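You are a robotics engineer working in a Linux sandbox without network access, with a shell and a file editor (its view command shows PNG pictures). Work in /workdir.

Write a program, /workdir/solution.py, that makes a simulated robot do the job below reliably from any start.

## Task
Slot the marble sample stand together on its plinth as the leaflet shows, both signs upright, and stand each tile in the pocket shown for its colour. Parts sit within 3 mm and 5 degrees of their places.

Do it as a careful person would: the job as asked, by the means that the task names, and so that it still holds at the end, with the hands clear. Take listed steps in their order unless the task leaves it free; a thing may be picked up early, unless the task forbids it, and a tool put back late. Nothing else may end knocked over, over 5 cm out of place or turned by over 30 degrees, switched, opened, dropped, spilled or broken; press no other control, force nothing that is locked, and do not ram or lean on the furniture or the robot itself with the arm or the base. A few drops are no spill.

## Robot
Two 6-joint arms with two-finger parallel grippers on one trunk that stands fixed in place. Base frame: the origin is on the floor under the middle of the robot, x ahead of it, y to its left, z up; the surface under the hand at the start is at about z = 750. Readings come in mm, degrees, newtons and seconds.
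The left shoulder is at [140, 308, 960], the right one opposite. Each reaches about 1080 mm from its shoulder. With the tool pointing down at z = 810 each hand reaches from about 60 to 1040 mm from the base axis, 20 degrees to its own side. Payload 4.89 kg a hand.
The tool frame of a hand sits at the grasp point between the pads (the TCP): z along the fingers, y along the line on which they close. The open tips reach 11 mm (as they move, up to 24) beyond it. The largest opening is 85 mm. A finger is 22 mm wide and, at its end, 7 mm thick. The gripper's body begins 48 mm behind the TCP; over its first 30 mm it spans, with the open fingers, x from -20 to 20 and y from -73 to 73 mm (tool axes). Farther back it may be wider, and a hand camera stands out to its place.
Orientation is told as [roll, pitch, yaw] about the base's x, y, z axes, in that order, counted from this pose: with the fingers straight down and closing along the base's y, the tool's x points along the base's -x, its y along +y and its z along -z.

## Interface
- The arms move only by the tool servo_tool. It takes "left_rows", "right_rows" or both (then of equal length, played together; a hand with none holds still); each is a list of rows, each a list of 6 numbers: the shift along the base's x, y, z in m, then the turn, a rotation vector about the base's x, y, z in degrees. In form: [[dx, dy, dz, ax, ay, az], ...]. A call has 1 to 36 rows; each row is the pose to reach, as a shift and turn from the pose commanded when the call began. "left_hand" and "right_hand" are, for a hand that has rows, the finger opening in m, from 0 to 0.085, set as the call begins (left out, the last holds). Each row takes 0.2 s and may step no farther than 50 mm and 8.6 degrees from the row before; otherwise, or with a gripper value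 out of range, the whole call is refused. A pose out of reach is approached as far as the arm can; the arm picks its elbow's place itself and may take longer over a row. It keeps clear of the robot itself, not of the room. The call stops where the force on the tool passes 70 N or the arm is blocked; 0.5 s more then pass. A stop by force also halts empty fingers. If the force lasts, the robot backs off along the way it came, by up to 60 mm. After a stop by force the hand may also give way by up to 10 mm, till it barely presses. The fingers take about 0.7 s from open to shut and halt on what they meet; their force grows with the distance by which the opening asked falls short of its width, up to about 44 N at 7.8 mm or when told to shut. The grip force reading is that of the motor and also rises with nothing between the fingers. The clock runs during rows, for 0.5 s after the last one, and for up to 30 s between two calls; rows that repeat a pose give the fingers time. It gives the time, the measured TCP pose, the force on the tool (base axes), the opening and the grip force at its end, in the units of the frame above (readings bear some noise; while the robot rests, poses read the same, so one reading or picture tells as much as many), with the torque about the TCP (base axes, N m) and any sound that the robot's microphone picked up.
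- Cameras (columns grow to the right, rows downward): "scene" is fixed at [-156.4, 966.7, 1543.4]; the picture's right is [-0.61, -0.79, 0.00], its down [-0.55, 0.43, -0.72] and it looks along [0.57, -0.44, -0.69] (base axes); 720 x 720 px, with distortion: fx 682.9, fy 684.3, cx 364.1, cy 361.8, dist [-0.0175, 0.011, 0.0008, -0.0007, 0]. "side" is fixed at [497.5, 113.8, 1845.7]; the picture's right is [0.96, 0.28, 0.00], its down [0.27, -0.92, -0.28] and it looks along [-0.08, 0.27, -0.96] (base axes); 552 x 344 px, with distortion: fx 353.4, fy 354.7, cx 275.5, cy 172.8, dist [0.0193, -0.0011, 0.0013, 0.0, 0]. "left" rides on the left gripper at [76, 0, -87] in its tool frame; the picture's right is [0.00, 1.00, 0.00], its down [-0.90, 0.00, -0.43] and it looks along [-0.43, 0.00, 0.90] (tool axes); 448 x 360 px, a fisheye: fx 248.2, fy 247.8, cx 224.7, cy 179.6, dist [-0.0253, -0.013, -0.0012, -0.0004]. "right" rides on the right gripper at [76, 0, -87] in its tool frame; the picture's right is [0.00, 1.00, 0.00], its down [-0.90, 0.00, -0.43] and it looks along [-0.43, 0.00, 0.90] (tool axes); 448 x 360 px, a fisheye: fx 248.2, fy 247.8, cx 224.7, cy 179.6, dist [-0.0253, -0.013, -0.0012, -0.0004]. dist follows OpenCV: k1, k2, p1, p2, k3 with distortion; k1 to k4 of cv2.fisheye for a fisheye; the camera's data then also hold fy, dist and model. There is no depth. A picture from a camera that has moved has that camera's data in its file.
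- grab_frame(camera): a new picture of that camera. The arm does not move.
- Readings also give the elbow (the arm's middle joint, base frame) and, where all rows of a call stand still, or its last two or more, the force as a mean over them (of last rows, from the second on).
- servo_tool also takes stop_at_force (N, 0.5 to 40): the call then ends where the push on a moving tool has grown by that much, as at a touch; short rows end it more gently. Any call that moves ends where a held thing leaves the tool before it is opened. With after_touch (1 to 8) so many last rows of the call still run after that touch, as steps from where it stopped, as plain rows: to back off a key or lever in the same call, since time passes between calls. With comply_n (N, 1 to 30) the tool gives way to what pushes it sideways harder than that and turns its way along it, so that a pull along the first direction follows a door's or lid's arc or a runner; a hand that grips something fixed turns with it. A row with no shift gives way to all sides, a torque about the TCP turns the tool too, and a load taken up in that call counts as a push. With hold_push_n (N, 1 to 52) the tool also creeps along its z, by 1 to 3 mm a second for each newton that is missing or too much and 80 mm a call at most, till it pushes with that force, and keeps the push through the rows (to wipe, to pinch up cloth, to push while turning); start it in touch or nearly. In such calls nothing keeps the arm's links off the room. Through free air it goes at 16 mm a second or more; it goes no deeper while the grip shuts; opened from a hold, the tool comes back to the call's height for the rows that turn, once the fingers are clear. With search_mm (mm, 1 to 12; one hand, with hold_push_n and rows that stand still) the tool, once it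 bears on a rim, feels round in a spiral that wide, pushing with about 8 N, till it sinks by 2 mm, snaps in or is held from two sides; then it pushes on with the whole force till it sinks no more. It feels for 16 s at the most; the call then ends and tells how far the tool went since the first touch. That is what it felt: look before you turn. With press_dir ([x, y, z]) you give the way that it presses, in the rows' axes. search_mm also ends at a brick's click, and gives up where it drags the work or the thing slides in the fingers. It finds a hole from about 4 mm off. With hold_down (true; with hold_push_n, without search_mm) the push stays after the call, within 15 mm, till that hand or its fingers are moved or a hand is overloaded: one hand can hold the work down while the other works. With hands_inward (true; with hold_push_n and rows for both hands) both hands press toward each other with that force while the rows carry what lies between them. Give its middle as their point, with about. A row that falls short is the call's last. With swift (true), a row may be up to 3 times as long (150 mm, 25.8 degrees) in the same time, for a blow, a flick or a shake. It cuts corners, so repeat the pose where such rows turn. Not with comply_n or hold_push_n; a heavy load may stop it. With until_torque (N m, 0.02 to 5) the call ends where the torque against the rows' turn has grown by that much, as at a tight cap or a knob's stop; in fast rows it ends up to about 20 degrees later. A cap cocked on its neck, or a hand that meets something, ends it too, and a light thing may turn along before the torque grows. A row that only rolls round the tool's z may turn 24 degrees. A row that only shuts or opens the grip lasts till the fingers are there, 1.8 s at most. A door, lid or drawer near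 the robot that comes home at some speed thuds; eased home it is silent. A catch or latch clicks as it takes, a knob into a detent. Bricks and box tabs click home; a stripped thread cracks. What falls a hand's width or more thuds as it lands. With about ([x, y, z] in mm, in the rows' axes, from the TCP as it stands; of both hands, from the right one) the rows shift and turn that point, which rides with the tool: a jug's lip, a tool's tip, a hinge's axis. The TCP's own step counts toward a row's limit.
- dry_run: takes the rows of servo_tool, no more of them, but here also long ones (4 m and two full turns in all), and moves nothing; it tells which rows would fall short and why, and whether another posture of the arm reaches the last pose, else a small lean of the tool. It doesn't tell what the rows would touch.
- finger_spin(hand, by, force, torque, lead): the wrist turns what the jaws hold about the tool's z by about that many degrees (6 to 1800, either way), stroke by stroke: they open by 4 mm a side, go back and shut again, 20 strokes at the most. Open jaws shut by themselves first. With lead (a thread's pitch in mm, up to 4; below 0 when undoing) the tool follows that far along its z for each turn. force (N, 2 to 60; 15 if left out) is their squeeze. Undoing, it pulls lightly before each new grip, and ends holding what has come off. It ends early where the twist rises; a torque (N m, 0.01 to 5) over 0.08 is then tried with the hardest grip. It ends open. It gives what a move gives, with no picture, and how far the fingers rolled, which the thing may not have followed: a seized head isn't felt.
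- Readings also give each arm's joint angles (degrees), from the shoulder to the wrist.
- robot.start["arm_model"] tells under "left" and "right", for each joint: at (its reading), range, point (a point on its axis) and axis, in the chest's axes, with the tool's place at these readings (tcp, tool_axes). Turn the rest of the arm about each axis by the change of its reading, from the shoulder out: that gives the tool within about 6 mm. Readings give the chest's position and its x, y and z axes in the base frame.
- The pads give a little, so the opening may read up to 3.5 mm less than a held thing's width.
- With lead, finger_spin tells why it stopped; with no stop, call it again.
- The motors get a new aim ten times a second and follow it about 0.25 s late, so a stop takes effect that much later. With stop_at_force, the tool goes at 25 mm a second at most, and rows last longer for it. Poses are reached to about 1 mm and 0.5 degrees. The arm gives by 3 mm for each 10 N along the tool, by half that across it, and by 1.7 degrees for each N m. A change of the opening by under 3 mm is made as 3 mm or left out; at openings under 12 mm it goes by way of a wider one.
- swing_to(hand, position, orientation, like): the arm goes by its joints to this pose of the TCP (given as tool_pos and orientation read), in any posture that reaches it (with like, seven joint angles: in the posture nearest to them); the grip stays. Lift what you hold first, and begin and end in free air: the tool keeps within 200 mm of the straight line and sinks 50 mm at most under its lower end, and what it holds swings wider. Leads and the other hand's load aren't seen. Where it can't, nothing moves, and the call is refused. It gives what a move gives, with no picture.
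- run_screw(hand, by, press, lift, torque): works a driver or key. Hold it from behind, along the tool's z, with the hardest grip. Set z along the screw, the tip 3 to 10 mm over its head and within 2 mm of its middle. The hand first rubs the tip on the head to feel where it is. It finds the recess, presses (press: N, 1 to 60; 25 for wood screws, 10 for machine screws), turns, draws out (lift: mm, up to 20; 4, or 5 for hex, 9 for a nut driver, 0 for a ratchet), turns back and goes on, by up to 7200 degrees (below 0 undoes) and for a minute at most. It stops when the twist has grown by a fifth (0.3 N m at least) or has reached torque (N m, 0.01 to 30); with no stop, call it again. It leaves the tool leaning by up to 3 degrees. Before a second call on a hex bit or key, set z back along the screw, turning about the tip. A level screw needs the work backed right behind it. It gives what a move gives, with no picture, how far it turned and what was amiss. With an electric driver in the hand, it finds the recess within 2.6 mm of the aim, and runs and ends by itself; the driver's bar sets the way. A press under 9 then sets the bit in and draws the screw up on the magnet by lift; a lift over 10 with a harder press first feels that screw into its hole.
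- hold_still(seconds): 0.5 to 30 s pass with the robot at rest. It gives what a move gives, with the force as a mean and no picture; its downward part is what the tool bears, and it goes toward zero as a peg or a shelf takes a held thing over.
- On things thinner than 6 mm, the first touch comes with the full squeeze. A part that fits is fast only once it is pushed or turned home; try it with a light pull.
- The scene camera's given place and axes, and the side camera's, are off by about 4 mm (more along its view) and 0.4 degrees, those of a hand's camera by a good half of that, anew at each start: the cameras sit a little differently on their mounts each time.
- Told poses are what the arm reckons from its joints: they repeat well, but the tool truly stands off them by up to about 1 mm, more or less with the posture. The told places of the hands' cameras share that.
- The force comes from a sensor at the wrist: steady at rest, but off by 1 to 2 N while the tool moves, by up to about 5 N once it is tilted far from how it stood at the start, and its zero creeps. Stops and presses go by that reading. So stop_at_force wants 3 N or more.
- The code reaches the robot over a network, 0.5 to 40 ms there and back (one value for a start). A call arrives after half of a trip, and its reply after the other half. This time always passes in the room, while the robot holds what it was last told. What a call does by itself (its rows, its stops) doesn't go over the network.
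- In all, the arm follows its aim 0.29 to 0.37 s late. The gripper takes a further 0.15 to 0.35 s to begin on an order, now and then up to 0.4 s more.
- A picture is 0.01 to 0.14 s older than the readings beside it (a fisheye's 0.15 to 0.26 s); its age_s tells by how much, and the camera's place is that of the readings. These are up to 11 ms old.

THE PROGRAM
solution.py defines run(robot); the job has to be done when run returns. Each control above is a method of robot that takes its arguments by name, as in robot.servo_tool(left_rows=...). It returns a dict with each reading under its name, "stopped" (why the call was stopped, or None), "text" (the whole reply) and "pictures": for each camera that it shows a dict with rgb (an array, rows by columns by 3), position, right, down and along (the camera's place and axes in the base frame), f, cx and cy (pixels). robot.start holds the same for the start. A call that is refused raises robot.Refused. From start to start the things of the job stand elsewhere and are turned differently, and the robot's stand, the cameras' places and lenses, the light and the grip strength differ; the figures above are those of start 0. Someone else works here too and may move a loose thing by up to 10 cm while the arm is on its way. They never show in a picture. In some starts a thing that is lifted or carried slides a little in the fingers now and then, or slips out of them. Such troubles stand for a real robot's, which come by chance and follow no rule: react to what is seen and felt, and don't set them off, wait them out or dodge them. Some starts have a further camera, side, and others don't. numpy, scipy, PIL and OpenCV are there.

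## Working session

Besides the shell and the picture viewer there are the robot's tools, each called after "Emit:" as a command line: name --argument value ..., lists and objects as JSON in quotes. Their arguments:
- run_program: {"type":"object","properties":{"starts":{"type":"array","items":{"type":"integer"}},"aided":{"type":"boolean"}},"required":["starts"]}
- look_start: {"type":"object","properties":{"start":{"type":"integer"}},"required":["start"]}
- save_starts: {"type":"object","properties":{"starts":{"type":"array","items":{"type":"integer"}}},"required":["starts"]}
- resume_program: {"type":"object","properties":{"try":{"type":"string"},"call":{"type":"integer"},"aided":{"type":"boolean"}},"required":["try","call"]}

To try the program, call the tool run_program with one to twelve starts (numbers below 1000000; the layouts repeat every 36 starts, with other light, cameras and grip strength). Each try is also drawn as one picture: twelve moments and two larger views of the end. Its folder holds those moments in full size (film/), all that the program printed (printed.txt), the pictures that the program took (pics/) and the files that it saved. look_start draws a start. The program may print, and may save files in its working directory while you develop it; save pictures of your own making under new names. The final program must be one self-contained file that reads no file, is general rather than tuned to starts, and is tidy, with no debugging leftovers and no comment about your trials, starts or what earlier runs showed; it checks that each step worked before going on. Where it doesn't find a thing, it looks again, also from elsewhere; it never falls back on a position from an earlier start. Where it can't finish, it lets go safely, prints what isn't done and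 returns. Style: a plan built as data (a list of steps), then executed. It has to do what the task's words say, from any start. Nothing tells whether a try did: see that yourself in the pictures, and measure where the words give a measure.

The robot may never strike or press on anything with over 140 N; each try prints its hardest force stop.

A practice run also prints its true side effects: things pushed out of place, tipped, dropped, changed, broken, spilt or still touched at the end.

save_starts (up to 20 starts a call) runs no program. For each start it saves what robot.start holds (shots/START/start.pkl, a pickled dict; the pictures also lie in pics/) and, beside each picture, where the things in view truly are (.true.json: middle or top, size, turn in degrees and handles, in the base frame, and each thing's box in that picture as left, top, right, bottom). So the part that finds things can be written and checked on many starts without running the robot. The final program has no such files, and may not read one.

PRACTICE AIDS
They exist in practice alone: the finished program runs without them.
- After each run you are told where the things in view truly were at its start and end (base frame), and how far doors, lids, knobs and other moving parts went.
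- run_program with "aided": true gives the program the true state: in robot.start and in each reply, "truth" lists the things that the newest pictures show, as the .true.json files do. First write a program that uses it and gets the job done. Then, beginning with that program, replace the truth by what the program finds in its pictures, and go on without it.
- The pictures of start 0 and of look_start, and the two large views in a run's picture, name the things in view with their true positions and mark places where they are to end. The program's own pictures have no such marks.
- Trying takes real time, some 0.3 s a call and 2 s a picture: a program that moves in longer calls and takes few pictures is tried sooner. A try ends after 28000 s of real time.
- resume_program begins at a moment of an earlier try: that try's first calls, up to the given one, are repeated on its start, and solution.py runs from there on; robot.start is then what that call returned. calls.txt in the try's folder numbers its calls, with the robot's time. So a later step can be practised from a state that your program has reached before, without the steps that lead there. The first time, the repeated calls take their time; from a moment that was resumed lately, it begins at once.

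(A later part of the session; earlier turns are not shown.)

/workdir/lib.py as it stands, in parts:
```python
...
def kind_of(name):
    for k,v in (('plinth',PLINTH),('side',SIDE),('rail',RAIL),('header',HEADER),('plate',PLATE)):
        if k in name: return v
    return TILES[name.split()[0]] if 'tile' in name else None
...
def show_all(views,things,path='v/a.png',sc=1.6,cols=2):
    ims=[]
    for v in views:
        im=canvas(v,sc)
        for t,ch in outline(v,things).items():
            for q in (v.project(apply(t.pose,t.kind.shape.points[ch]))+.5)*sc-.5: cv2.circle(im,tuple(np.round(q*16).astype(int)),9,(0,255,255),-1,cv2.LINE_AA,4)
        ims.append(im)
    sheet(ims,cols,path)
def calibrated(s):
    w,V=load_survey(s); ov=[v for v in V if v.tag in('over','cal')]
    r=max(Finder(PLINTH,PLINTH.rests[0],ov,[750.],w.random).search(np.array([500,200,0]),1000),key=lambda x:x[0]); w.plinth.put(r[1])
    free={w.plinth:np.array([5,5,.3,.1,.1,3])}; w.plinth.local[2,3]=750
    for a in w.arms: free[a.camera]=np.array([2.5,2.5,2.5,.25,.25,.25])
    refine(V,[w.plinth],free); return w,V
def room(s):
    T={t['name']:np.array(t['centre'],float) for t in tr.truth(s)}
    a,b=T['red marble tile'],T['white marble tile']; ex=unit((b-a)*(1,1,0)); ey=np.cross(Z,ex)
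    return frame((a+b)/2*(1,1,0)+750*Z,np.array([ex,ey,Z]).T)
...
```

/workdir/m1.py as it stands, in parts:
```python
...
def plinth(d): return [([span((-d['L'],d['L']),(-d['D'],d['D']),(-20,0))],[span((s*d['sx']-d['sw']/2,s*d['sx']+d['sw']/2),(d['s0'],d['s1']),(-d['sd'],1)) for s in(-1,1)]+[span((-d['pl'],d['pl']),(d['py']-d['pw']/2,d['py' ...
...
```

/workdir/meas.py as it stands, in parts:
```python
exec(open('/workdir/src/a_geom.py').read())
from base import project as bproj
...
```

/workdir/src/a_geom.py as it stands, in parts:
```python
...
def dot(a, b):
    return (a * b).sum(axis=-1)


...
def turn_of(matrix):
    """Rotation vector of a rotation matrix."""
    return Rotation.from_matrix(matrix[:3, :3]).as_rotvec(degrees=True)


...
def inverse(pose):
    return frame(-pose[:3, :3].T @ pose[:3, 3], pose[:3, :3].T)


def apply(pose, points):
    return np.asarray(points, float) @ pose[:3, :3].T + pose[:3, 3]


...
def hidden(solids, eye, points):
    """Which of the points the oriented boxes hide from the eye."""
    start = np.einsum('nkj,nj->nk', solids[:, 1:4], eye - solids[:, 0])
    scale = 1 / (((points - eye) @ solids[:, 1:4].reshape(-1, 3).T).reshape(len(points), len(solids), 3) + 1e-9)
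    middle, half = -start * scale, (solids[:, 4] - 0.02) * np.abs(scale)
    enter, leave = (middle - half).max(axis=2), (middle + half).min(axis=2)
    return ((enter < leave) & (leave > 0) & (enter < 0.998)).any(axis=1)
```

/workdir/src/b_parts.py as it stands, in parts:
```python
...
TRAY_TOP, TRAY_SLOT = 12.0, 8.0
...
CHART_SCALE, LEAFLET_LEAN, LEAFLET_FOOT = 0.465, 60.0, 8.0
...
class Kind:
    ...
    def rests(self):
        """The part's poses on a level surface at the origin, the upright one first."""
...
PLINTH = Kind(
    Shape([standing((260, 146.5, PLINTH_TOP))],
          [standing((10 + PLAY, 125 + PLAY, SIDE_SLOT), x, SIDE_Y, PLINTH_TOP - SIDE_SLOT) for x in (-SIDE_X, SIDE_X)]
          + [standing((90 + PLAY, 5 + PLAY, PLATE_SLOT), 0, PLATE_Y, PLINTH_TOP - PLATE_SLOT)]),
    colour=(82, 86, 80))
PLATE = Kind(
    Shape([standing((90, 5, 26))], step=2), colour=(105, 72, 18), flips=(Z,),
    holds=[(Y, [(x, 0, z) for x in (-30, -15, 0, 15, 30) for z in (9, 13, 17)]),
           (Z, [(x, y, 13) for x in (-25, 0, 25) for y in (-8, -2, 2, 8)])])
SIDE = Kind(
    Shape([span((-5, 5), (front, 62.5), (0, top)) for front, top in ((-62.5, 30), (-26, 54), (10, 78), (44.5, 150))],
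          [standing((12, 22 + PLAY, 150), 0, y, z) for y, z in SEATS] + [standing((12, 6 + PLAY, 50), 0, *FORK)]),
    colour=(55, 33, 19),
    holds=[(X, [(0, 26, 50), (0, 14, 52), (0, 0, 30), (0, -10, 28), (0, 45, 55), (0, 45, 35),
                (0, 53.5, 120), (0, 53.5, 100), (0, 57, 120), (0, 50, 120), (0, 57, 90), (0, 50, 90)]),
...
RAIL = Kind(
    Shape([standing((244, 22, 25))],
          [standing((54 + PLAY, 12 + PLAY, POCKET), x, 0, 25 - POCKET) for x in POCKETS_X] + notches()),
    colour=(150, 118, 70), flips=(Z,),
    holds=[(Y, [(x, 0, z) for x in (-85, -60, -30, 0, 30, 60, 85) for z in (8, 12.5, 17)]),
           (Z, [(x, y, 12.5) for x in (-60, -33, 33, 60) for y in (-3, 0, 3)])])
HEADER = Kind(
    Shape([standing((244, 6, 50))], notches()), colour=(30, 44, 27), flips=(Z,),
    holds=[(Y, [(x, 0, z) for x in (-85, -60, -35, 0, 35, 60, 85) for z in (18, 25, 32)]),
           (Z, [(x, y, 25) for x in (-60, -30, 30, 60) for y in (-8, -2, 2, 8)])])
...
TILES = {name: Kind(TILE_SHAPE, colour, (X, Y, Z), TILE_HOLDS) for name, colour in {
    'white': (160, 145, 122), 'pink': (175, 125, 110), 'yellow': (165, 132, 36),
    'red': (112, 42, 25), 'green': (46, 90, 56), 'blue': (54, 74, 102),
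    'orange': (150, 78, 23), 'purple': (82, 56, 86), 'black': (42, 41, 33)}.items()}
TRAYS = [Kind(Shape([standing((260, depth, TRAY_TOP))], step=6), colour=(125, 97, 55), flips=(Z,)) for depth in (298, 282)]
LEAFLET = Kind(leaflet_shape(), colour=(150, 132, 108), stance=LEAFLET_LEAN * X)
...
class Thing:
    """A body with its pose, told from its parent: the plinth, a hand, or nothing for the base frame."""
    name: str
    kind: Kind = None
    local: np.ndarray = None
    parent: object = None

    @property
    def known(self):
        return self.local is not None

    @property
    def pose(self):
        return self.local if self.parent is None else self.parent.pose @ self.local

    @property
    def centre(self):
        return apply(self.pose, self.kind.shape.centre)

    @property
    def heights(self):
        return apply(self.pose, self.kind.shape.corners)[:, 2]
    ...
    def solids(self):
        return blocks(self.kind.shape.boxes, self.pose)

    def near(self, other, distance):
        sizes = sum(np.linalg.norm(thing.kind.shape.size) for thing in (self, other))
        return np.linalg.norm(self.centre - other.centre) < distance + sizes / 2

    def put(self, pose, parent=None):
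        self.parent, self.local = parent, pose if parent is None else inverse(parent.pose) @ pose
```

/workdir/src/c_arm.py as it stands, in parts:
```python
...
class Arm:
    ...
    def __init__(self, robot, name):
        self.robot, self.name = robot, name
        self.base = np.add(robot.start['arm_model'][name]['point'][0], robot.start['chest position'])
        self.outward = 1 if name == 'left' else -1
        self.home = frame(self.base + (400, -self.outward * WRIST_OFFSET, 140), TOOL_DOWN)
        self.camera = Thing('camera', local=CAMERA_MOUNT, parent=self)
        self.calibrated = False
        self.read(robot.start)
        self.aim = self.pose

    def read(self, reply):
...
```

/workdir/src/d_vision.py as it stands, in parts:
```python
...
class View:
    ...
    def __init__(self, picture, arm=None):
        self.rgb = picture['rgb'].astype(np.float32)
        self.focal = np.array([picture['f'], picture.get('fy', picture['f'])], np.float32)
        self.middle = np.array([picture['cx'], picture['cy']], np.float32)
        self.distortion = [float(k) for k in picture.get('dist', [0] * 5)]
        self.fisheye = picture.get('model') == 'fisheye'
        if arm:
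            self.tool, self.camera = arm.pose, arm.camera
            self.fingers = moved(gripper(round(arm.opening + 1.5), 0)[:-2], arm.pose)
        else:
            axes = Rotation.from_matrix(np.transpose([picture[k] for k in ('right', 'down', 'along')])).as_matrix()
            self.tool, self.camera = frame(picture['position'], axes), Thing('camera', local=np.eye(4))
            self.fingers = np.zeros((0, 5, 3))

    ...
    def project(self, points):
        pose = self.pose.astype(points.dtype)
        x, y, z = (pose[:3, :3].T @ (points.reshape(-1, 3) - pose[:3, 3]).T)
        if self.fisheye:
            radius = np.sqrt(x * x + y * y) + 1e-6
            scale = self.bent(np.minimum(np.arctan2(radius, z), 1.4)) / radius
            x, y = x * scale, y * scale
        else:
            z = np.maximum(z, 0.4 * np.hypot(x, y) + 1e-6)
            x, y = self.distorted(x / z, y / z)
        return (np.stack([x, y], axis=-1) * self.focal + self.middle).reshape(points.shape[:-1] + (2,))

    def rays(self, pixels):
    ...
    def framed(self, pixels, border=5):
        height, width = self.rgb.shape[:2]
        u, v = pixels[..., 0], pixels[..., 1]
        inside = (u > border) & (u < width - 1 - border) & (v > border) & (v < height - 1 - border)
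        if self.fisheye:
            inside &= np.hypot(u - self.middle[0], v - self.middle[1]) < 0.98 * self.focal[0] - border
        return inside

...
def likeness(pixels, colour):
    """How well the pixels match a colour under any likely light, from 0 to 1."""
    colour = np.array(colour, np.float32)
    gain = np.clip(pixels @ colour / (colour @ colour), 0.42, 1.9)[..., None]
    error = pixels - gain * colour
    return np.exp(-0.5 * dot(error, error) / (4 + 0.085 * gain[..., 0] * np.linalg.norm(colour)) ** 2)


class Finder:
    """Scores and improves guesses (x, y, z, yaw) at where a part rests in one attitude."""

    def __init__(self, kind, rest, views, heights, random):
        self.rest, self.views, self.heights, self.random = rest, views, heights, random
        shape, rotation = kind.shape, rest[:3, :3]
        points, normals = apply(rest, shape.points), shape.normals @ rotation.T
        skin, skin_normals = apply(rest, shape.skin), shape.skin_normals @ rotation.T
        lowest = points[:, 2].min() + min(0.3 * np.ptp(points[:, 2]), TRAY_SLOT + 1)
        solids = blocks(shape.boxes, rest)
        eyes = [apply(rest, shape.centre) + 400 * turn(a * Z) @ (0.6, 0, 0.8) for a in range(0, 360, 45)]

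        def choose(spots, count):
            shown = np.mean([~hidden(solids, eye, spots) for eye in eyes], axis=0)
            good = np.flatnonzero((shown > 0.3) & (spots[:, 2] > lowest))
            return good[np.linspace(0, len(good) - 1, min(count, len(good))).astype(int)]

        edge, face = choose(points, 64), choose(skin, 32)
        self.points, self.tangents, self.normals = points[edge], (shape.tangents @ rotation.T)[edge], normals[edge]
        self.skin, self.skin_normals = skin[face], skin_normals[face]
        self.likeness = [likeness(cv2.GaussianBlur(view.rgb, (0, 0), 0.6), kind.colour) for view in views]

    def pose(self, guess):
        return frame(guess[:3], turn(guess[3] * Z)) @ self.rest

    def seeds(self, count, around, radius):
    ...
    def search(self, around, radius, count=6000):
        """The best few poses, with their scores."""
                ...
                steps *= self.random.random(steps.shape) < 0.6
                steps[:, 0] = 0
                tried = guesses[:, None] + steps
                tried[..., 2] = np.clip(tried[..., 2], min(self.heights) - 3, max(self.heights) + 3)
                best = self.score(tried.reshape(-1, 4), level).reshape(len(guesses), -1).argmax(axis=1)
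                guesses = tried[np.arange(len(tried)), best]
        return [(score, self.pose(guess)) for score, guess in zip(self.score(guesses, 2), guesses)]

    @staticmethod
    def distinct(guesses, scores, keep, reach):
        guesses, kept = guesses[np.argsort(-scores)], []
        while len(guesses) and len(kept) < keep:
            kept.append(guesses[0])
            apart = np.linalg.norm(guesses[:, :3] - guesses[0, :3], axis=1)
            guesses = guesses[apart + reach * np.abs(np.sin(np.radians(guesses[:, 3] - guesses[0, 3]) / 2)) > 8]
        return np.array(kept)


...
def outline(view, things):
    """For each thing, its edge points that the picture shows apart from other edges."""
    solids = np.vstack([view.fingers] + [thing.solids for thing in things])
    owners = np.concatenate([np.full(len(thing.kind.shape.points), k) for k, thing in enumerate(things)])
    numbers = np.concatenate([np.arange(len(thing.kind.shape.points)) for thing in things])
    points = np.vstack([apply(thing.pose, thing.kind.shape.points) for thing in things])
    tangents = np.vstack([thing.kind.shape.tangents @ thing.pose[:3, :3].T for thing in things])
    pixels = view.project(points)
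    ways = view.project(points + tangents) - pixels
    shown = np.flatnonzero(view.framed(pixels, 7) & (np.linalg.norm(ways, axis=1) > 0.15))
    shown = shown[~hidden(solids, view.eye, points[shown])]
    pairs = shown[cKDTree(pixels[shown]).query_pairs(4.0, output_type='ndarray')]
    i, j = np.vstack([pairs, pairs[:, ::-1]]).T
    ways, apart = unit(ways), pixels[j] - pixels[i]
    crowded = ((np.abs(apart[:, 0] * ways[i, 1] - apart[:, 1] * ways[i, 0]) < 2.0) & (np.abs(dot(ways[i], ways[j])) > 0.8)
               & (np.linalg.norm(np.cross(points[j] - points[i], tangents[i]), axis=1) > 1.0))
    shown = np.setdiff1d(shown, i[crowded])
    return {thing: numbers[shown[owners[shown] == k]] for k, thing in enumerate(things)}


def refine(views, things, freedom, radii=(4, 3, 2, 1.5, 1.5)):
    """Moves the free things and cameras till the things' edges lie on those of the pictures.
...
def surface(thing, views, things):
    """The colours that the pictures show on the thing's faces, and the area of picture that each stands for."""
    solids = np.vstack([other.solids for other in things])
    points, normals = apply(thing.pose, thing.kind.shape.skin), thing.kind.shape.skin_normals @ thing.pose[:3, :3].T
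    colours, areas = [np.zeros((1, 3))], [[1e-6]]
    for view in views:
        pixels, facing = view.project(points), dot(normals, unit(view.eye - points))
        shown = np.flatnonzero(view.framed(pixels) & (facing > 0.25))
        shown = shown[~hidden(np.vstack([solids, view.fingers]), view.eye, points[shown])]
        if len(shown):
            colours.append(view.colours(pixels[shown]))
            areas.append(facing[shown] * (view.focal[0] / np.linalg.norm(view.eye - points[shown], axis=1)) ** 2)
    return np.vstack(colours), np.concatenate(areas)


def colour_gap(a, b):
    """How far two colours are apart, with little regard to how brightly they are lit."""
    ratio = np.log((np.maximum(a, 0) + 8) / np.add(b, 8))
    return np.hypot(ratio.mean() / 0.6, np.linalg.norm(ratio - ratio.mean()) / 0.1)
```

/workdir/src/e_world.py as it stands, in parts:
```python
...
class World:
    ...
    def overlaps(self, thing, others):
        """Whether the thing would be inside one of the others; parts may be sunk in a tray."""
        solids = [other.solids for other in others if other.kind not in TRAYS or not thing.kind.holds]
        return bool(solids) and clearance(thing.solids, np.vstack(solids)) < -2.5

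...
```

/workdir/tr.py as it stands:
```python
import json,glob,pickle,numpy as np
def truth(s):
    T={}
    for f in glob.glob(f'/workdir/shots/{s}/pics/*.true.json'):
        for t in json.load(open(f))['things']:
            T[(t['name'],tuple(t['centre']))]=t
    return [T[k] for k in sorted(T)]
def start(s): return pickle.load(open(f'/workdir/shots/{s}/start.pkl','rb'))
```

View /workdir/v/a.png

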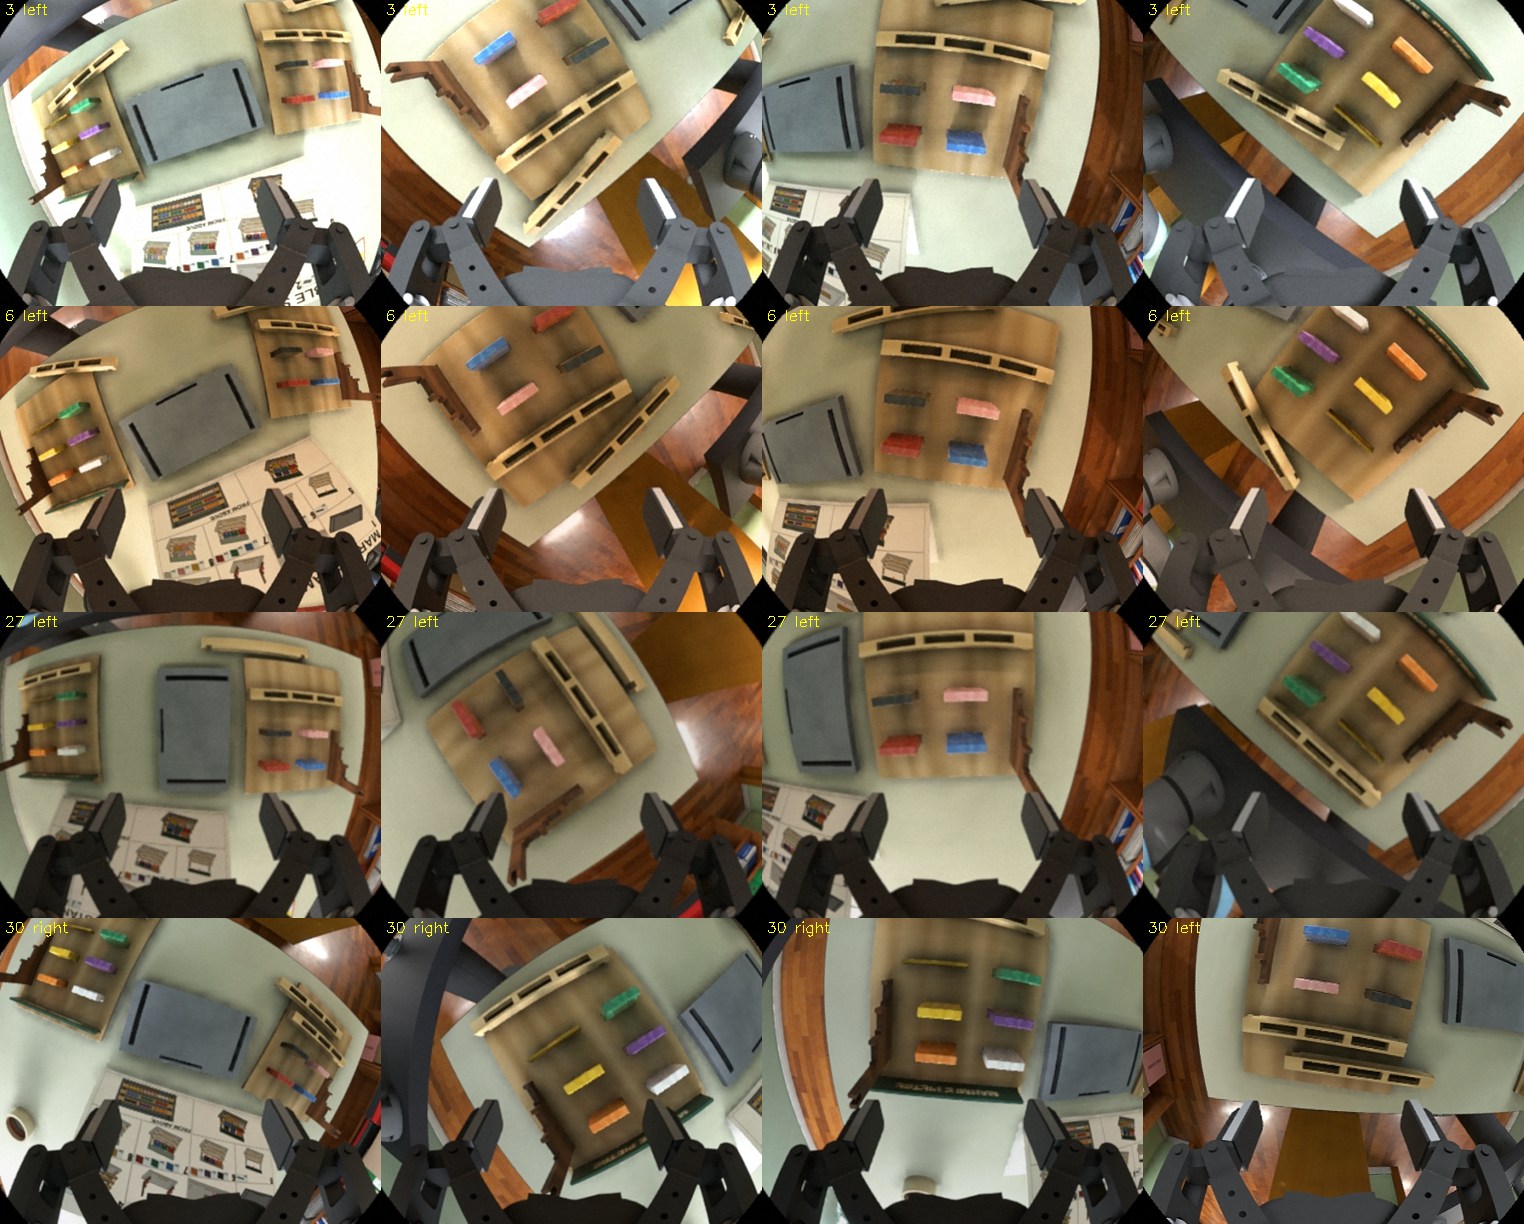

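```bash
cd /workdir && python - <<'E'
s=open('src/d_vision.py').read()
s=s.replace("""        self.rgb = picture['rgb'].astype(np.float32)
""","""        self.rgb = picture['rgb'] * np.float32(arm.balance if arm else 1)
""")
s=s.replace("""    gain = np.clip(pixels @ colour / (colour @ colour), 0.42, 1.9)[..., None]
    error = pixels - gain * colour
    return np.exp(-0.5 * dot(error, error) / (4 + 0.085 * gain[..., 0] * np.linalg.norm(colour)) ** 2)
""","""    gain = np.clip(pixels @ colour / (colour @ colour), 0.42, 2.1)[..., None]
    error = pixels - gain * colour
    washed_out = (pixels.max(axis=-1) > 235) & (colour.max() > 130)
    spread = 4 + np.where(washed_out, 0.2, 0.085) * gain[..., 0] * np.linalg.norm(colour)
    return np.exp(-0.5 * dot(error, error) / spread ** 2).astype(np.float32)
""")
s=s.replace("""    def __init__(self, kind, rest, views, heights, random):
        self.rest, self.views, self.heights, self.random = rest, views, heights, random
        shape, rotation = kind.shape, rest[:3, :3]
""","""    def __init__(self, kind, rest, views, heights, random, taken=()):
        self.rest, self.views, self.heights, self.random = rest, views, heights, random
        shape, rotation = kind.shape, rest[:3, :3]
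        self.period = 180 if any(abs(rotation[2] @ axis) > 0.99 for axis in kind.flips) else 360
""")
s=s.replace("""        self.likeness = [likeness(cv2.GaussianBlur(view.rgb, (0, 0), 0.6), kind.colour) for view in views]
""","""        self.likeness = [likeness(cv2.GaussianBlur(view.rgb, (0, 0), 0.6), kind.colour) for view in views]
        for (view, match), thing in itertools.product(zip(views, self.likeness), taken):
            pixels = view.project(apply(thing.pose, thing.kind.shape.points))
            cv2.fillConvexPoly(match, cv2.convexHull(pixels.astype(np.int32)), 0.2)
""")
s=s.replace("""    @staticmethod
    def distinct(guesses, scores, keep, reach):""","""    def distinct(self, guesses, scores, keep, reach):""")
s=s.replace("""            guesses = guesses[apart + reach * np.abs(np.sin(np.radians(guesses[:, 3] - guesses[0, 3]) / 2)) > 8]""",
"""            turned = np.abs(np.sin(np.pi * (guesses[:, 3] - guesses[0, 3]) / self.period))
            guesses = guesses[apart + reach * turned > 6 + 0.06 * reach]""")
open('src/d_vision.py','w').write(s)
s=open('src/c_arm.py').read()
s=s.replace("        self.calibrated = False\n","        self.balance, self.calibrated = np.ones(3), False\n")
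open('src/c_arm.py','w').write(s)
s=open('src/b_parts.py').read()
s=s.replace("    parent: object = None\n","    parent: object = None\n    shown: np.ndarray = None\n")
s=s.replace("colour=(82, 86, 80)","colour=(86, 92, 87)")
open('src/b_parts.py','w').write(s)
E
cat > src/f_scout.py <<'E'
# ---------------------------------------------------------------- finding things

LOOSE = np.array([3, 3, 2, 3, 3, 3])
LEVEL = np.array([4, 4, 0.5, 0.05, 0.05, 3])
MOUNTED = np.array([2.5, 2.5, 2.5, 0.25, 0.25, 0.25])
CONVINCING = 0.52


class Scout:
    """Finds things in pictures and keeps the world up to date."""

    def __init__(self, world):
        self.world = world

    def freedom(self, thing):
        return LOOSE if thing.kind.holds or thing.kind is LEAFLET else LEVEL

    def judge(self, thing, views):
        """Fits a guess to the pictures and tells how well they bear it out, from 0 to 1."""
        near = [thing] + [other for other in self.world.things if other.near(thing, 150)]
        support, length = refine(views, near, {thing: self.freedom(thing)}, (3, 2, 1.5, 1.5))[thing]
        colours, areas = surface(thing, views, near)
        thing.shown = np.median(colours, axis=0)
        return support * length / (length + 30) * np.average(likeness(colours, thing.kind.colour), weights=areas) ** 0.4

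    def sightings(self, kind, views, around, radius, rests):
        """Guesses at things of a kind that are not known yet, each with its merit."""
        world = self.world
        heights = (0, TRAY_TOP - TRAY_SLOT, TRAY_TOP) if kind.holds else (LEAFLET_FOOT if kind is LEAFLET else 0,)
        taken = [thing for thing in world.things if thing.kind.colour == kind.colour]
        scored = [pair for rest in kind.rests[:max(rests, 1 + (kind is RAIL))] for pair in
                  Finder(kind, rest, views, np.add(heights, world.table), world.random, taken).search(around, radius)]
        guesses = [Thing('guess', kind, pose) for score, pose in sorted(scored, key=lambda pair: -pair[0]) if score > 0.15]
        guesses = [guess for guess in guesses if not world.overlaps(guess, world.things)]
        return [(self.judge(guess, views), guess) for guess in guesses[:4 + 4 * (rests > 1) + 4 * (kind is RAIL)]]

    def find(self, wanted, regions, rests=1):
        """Looks for the wanted things that are not known; each region is pictures, a spot and a radius round it."""
        kinds = dict.fromkeys(thing.kind for thing in wanted if not thing.known)
        seen = [sighting for kind in kinds for region in regions for sighting in self.sightings(kind, *region, rests)]
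        self.log = sorted(seen, key=lambda sighting: -sighting[0])
        known = [Thing('guess', thing.kind, thing.pose, shown=thing.shown) for thing in wanted if thing.known]
        taken = list(known)
        for merit, guess in sorted(seen, key=lambda sighting: -sighting[0]):
            places, filled = (sum(thing.kind.shape is guess.kind.shape for thing in group) for group in (wanted, taken))
            if merit > CONVINCING and filled < places and not self.world.overlaps(guess, taken):
                taken.append(guess)
        if len(taken) > len(known):
            costs = [[colour_gap(guess.shown, thing.kind.colour) ** 2 if guess.kind.shape is thing.kind.shape else 1e6
                      for thing in wanted] for guess in taken]
            for thing in wanted:
                thing.local = None
            for i, j in zip(*linear_sum_assignment(costs)):
                wanted[j].put(taken[i].pose)
                wanted[j].shown = taken[i].shown
            return self.find(wanted, regions, rests)
        return all(thing.known for thing in wanted)

    def balance(self, arm, views):
        """Takes the camera's colour cast out of its pictures, by the grey of the plinth."""
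        views = [view for view in views if view.camera is arm.camera]
        gain = PLINTH.colour / np.median(surface(self.world.plinth, views, self.world.things)[0], axis=0).clip(1)
        gain = np.clip(gain / gain.mean(), 0.8, 1.25)
        arm.balance = arm.balance * gain
        for view in views:
            view.rgb *= np.float32(gain)
E
cat > _b.py <<'E'
from lib import *
cols={}
for s in map(int,sys.argv[1:]):
    w,V=calibrated(s); c=w.plinth.centre; T=tr.truth(s); F=room(s); S=Scout(w); t0=time.time(); logs=[]
    for a in w.arms:
        if any(v.camera is a.camera for v in V): S.balance(a,V)
    sg=S.sightings
    def sg2(*a): r=sg(*a); logs.extend(r); return r
    S.sightings=sg2
    ov=[v for v in V if v.tag in('over','cal')]
    S.find([w.leaflet]+w.trays,[(ov,c,480)])
    mer=lambda p:next(m for m,t in logs if np.allclose(t.pose,p.pose))
    print('start',s,[ (round(mer(t),2),apply(inverse(F),t.centre).round(),round(turn_of(inverse(F)@t.pose)[2])) if t.known else None for t in [w.leaflet]+w.trays],round(time.time()-t0,1))
    R=[([v for v in V if v.tag=='over' or (v.tag=='tray' and apply(inverse(F),v.eye)[0]*apply(inverse(F),tray.centre)[0]>0)],tray.centre,260) for tray in w.trays if tray.known]
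    S.find(w.parts,R); o=[]
    for p in w.parts:
        if not p.known: continue
        cols.setdefault(p.name,[]).append(p.shown)
        e=min([np.linalg.norm(p.centre-x['centre']) for x in T if kind_of(x['name']) is p.kind] or [-1])
        o.append(f"{p.name.split()[0]} {mer(p):.2f}"+(f' ERR{e:.0f}' if e>4 else '')+('' if p.pose[2,2]>.999 else f' tilt{np.degrees(np.arccos(p.pose[2,2])):.0f}'))
    rest=[(round(m,2),[k for k,v in dict(TILES,plate=PLATE,header=HEADER,side=SIDE,rail=RAIL).items() if v is t.kind][0],apply(inverse(F),t.centre).round()) for m,t in sorted(logs,key=lambda x:-x[0]) if t.kind.holds and not w.overlaps(t,w.things)][:2]
    print('  ',', '.join(o),'| false',rest,round(time.time()-t0,1),'missing',[p.name for p in w.parts if not p.known])
for k,v in cols.items(): print(k,np.median(v,axis=0).round(),np.round(max(colour_gap(x,np.median(v,axis=0)) for x in v),1),end='; ')
E
(python _b.py 0 1 2 3 > /tmp/o1 2>&1 & python _b.py 6 16 27 30 > /tmp/o2 2>&1; wait; cat /tmp/o1 /tmp/o2 | sed 's/array//g; s/np.float64//g')
```

```text
start 0 [((0.8), ([ -4., 227., 136.]), 4), ((0.76), ([-288.,  -83.,    7.]), 4), ((0.69), ([291., -60.,   6.]), 177)] 4.3
   brass 0.72, header 0.63, side 0.70, side 0.69, rail 0.77 tilt89, rail 0.76, rail 0.76, white 0.79, pink 0.75, yellow 0.79, red 0.58, green 0.69, blue 0.73, orange 0.68, purple 0.73, black 0.77 | false [((0.37), 'orange', ([ 224., -279.,   36.])), ((0.36), 'black', ([272.,  49.,  41.]))] 51.9 missing []
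start 1 [((0.7), ([-38., 200., 132.]), 2), ((0.67), ([-297.,  -69.,    4.]), -180), ((0.73), ([291., -84.,   6.]), -3)] 5.7
   brass 0.73, header 0.64, side 0.70, side 0.65, rail 0.77, rail 0.76, rail 0.72, white 0.78, pink 0.77, yellow 0.78, red 0.56, green 0.69, blue 0.71, orange 0.68, purple 0.71, black 0.65 | false [((0.44), 'pink', ([ 419., -294.,   44.])), ((0.42), 'pink', ([ 425., -307.,   32.]))] 52.7 missing []
start 2 [((0.72), ([ 13., 213., 135.]), -8), ((0.63), ([-296.,  -75.,    9.]), 176), ((0.62), ([295., -78.,   3.]), -1)] 4.4
   brass 0.60, header 0.61, side 0.71, side 0.65, rail 0.80 tilt88, rail 0.78, rail 0.76, white 0.73, pink 0.81, yellow 0.76, red 0.62, green 0.65, blue 0.76, orange 0.69, purple 0.70, black 0.75 ERR4 | false [((0.55), 'plate', ([-341., -166.,   23.])), ((0.54), 'plate', ([-324., -167.,   24.]))] 49.6 missing []
start 3 [((0.53), ([ 23., 217., 131.]), 2), ((0.64), ([-292.,  -74.,    6.]), 175), ((0.57), ([300., -64.,   8.]), -87)] 5.4
   brass 0.61, side 0.64, side 0.54, rail 0.79, rail 0.74, rail 0.72 tilt9, white 0.75, pink 0.77, yellow 0.65, red 0.63, green 0.58, blue 0.61, orange 0.67, purple 0.60, black 0.76 | false [((0.51), 'header', ([279.,  67.,  31.])), ((0.51), 'rail', ([282.,  69.,   9.]))] 54.6 missing ['header sign']
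brass plate [84. 64. 21.] 1.5; header sign [43. 43. 24.] 0.8; side [63. 42. 24.] 1.7; rail [138. 117.  75.] 1.5; white tile [130. 120. 102.] 0.7; pink tile [196. 148. 136.] 0.9; yellow tile [207. 174.  50.] 3.7; red tile [110.  44.  25.] 0.5; green tile [ 50. 104.  67.] 0.9; blue tile [ 64.  89. 128.] 1.1; orange tile [121.  64.  21.] 1.8; purple tile [ 99.  69. 111.] 0.7; black tile [46. 46. 38.] 1.3; start 6 [((0.7), ([-40., 213., 134.]), 1), ((0.55), ([ 293., -140.,    4.]), -2), ((0.69), ([-310.,  -55.,    6.]), 169)] 4.3
   brass 0.68, side 0.76, side 0.68, rail 0.76, rail 0.74, rail 0.61 tilt10, white 0.69, pink 0.76, yellow 0.66, red 0.62, green 0.64, blue 0.72, orange 0.55 ERR4, purple 0.67, black 0.74 | false [((0.46), 'header', ([298.,  61.,  35.])), ((0.46), 'header', ([298.,  60.,  36.]))] 58.2 missing ['header sign']
start 16 [((0.56), ([-67., 248., 139.]), -1), ((0.62), ([-303.,  -65.,    8.]), 171), ((0.63), ([287., -86.,   4.]), -5)] 5.7
   brass 0.74, header 0.63 tilt3, side 0.71, side 0.63 ERR6, rail 0.80, rail 0.76, rail 0.73 tilt8, white 0.74, pink 0.79, yellow 0.75 ERR4, red 0.57, green 0.71, blue 0.73, orange 0.68 ERR5, purple 0.74, black 0.74 | false [((0.37), 'red', ([314., -19.,  28.])), ((0.36), 'plate', ([-364., -154.,   12.]))] 49.8 missing []
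start 27 [((0.7), ([ 67., 204., 129.]), 0), ((0.68), ([317., -63.,   7.]), 94), ((0.57), ([-283.,  -99.,    3.]), -173)] 4.1
   brass 0.66, header 0.55 tilt3, side 0.64, side 0.59, rail 0.71, rail 0.71 tilt89, rail 0.70, white 0.73, pink 0.74, yellow 0.75, red 0.54, green 0.66, blue 0.67, orange 0.60, purple 0.63, black 0.65 | false [((0.43), 'plate', ([-527., -140.,   14.])), ((0.43), 'plate', ([-528., -153.,   12.]))] 48.1 missing []
start 30 [((0.7), ([-73., 199., 134.]), 3), None, ((0.69), ([305., -71.,   9.]), 89)] 7.5
   brass 0.67, header 0.64 tilt3, side 0.67, rail 0.73 ERR6, white 0.79, yellow 0.76, green 0.66, orange 0.69, purple 0.70 | false [((0.56), 'plate', ([ 320., -121.,   18.])), ((0.55), 'plate', ([ 324., -121.,   25.]))] 37.4 missing ['side', 'rail', 'rail', 'pink tile', 'red tile', 'blue tile', 'black tile']
brass plate [83. 63. 22.] 1.4; side [53. 35. 16.] 1.3; rail [130. 114.  75.] 1.1; white tile [120. 108.  92.] 0.6; pink tile [183. 135. 121.] 0.4; yellow tile [190. 159.  46.] 2.2; red tile [111.  42.  24.] 1.5; green tile [51. 99. 64.] 0.6; blue tile [ 61.  78. 106.] 0.8; orange tile [109.  59.  19.] 1.3; purple tile [ 96.  67. 105.] 0.5; black tile [45. 41. 30.] 1.0; header sign [41. 44. 26.] 0.7; 
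```

```bash
cd /workdir && export OMP_NUM_THREADS=1 OPENBLAS_NUM_THREADS=1 && python -m cProfile -s tottime _b.py 6 2>&1 | sed 's/array//g; s/np.float64//g' | cut -c1-150 | head -30
```

```text
start 6 [((0.7), ([-40., 213., 134.]), 1), ((0.55), ([ 293., -140.,    4.]), -2), ((0.69), ([-310.,  -55.,    6.]), 169)] 2.1
   brass 0.68, side 0.76, side 0.68, rail 0.76, rail 0.74, rail 0.61 tilt10, white 0.69, pink 0.76, yellow 0.66, red 0.62, green 0.64, blue 0.72, oran
brass plate [86. 64. 21.] 0.0; side [68. 44. 23.] 0.9; rail [104.  87.  53.] 1.4; white tile [127. 113.  95.] 0.0; pink tile [186. 135. 121.] 0.0; yel

   Ordered by: internal time

   ncalls  tottime  percall  cumtime  percall filename:lineno(function)
    68243    9.077    0.000    9.077    0.000 {method 'reduce' of 'numpy.ufunc' objects}
    12685    4.817    0.000    6.477    0.001 sol_2851.py:527(project)
      754    2.843    0.004   12.239    0.016 sol_2851.py:675(score)
     5118    1.299    0.000    2.165    0.000 sol_2851.py:691(look_up)
      852    1.257    0.001    9.927    0.012 sol_2851.py:752(outline)
     1831    1.193    0.001    8.119    0.004 sol_2851.py:195(hidden)
    50119    0.974    0.000    0.974    0.000 {method 'reshape' of 'numpy.nd' objects}
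     8668    0.711    0.000    0.711    0.000 _methods.py:98(_clip)
    14311    0.401    0.000    0.401    0.000 sol_2851.py:517(bent)
      240    0.317    0.001    1.528    0.006 sol_2851.py:608(likeness)
       34    0.266    0.008    6.199    0.182 sol_2851.py:647(seeds)
    12774    0.262    0.000    0.273    0.000 shape_base.py:380(stack)
     4690    0.253    0.000    0.253    0.000 {remap}
      109    0.239    0.002   11.291    0.104 sol_2851.py:772(refine)
     1438    0.202    0.000    0.631    0.000 sol_2851.py:737(nearest_edges)
    17770    0.161    0.000    0.891    0.000 sol_2851.py:20(dot)
     2262    0.155    0.000    0.325    0.000 sol_2851.py:681(placed)
     2262    0.144    0.000    0.167    0.000 numeric.py:1002(tensordot)
    37464    0.135    0.000    0.135    0.000 {method 'astype' of 'numpy.nd' objects}
     1906    0.135    0.000    0.138    0.000 sol_2851.py:28(turn)
      181    0.133    0.001    0.133    0.001 {GaussianBlur}
     5955    0.132    0.000    0.132    0.000 {built-in method numpy._core._multi_umath.c_einsum}
    15706    0.128    0.000    0.510    0.000 _linalg.py:2623(norm)
```

```bash
cd /workdir && python - <<'E'
s=open('src/a_geom.py').read()
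s=s.replace("    return (a * b).sum(axis=-1)\n","    return np.einsum('...i,...i->...', a, b)\n")
a=s.index("    start = np.einsum('nkj,nj->nk', solids[:, 1:4], eye - solids[:, 0])")
s=s[:a]+"""    axes, sizes = solids[:, 1:4].transpose(1, 0, 2), solids[:, 4].T[..., None] - 0.02
    scale = 1 / (np.float32(axes) @ np.float32(points - eye).T + 1e-9)
    middle, half = np.float32(dot(axes, solids[:, 0] - eye))[..., None] * scale, np.float32(sizes) * np.abs(scale)
    enter, leave = (middle - half).max(axis=0), (middle + half).min(axis=0)
    return ((enter < leave) & (leave > 0) & (enter < 0.998)).any(axis=0)
"""
open('src/a_geom.py','w').write(s)
s=open('src/d_vision.py').read()
s=s.replace("""        x, y, z = (pose[:3, :3].T @ (points.reshape(-1, 3) - pose[:3, 3]).T)
""","""        x, y, z = pose[:3, :3].T @ points.reshape(-1, 3).T - (pose[:3, 3] @ pose[:3, :3])[:, None]
""")
s=s.replace("""        return (np.stack([x, y], axis=-1) * self.focal + self.middle).reshape(points.shape[:-1] + (2,))
""","""        pixels = np.stack([x * self.focal[0] + self.middle[0], y * self.focal[1] + self.middle[1]], axis=-1)
        return pixels.reshape(points.shape[:-1] + (2,))
""")
s=s.replace("""    shown = np.flatnonzero(view.framed(pixels, 7) & (np.linalg.norm(ways, axis=1) > 0.15))
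""","""    floors = np.array([thing.floor for thing in things])[owners]
    shown = np.flatnonzero(view.framed(pixels, 7) & (np.linalg.norm(ways, axis=1) > 0.15) & (points[:, 2] > floors))
""")
s=s.replace("""        shown = np.flatnonzero(view.framed(pixels) & (facing > 0.25))
""","""        shown = np.flatnonzero(view.framed(pixels) & (facing > 0.25) & (points[:, 2] > thing.floor))
""")
open('src/d_vision.py','w').write(s)
s=open('src/b_parts.py').read()
s=s.replace("""    def near(self""","""    @property
    def floor(self):
        \"\"\"The height below which a loose part may be hidden in a slot of its tray.\"\"\"
        sunk = self.kind.holds and self.parent is None and np.ptp(self.heights) > 2 * TRAY_SLOT
        return self.heights.min() + TRAY_SLOT + 1 if sunk else 0.0

    def near(self""")
s=s.replace("colour=(30, 44, 27)","colour=(36, 46, 30)").replace("colour=(105, 72, 18)","colour=(100, 74, 22)").replace("colour=(55, 33, 19)","colour=(60, 39, 22)").replace("colour=(150, 118, 70)","colour=(140, 118, 74)")
s=s.replace("'blue': (54, 74, 102)","'blue': (54, 74, 105)").replace("'red': (112, 42, 25)","'red': (112, 40, 26)").replace("'orange': (150, 78, 23)","'orange': (150, 80, 25)")
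open('src/b_parts.py','w').write(s)
E
echo 'export OMP_NUM_THREADS=1 OPENBLAS_NUM_THREADS=1' > env.sh; sed -i '1i import os; os.environ["OMP_NUM_THREADS"]=os.environ["OPENBLAS_NUM_THREADS"]="1"' lib.py
cat >> _b.py <<'E'
show_all([v for v in V if v.tag=='tray'][:4],w.things,sc=1.7)
E
python _b.py 3 6 | sed 's/array//g; s/np.float64//g'
```

```text
start 3 [((0.53), ([ 23., 217., 132.]), 2), ((0.64), ([-292.,  -74.,    7.]), 175), ((0.56), ([291., -74.,   3.]), 3)] 1.7
   brass 0.71, header 0.56 tilt3, side 0.68, side 0.63, rail 0.82, rail 0.82, rail 0.73 tilt9, white 0.75, pink 0.77, yellow 0.68, red 0.62, green 0.58, blue 0.62, orange 0.68, purple 0.60, black 0.76 | false [((0.47), 'white', ([-482., -201.,   37.])), ((0.47), 'pink', ([-322., -110.,   28.]))] 16.1 missing []
start 6 [((0.7), ([-40., 213., 134.]), 1), ((0.55), ([ 293., -140.,    4.]), -2), ((0.69), ([-310.,  -55.,    6.]), 169)] 1.2
   brass 0.74, header 0.55 ERR5 tilt3, side 0.78, side 0.69, rail 0.82, rail 0.79, rail 0.67 tilt10, white 0.69, pink 0.76, yellow 0.66, red 0.61, green 0.65, blue 0.72, orange 0.56, purple 0.67, black 0.75 | false [((0.5), 'plate', ([386., -32.,  10.])), ((0.46), 'rail', ([298.,  43.,   6.]))] 13.8 missing []
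brass plate [106.  80.  32.] 1.0; header sign [57. 60. 37.] 0.5; side [77. 52. 30.] 1.5; rail [172. 149. 100.] 0.9; white tile [165. 150. 128.] 0.5; pink tile [225. 177. 161.] 0.8; yellow tile [238. 221.  92.] 0.8; red tile [130.  50.  30.] 0.4; green tile [ 66. 138.  90.] 0.6; blue tile [ 75.  96. 128.] 0.3; orange tile [171.  90.  29.] 0.5; purple tile [131.  90. 148.] 0.3; black tile [56. 52. 38.] 0.5; 
```

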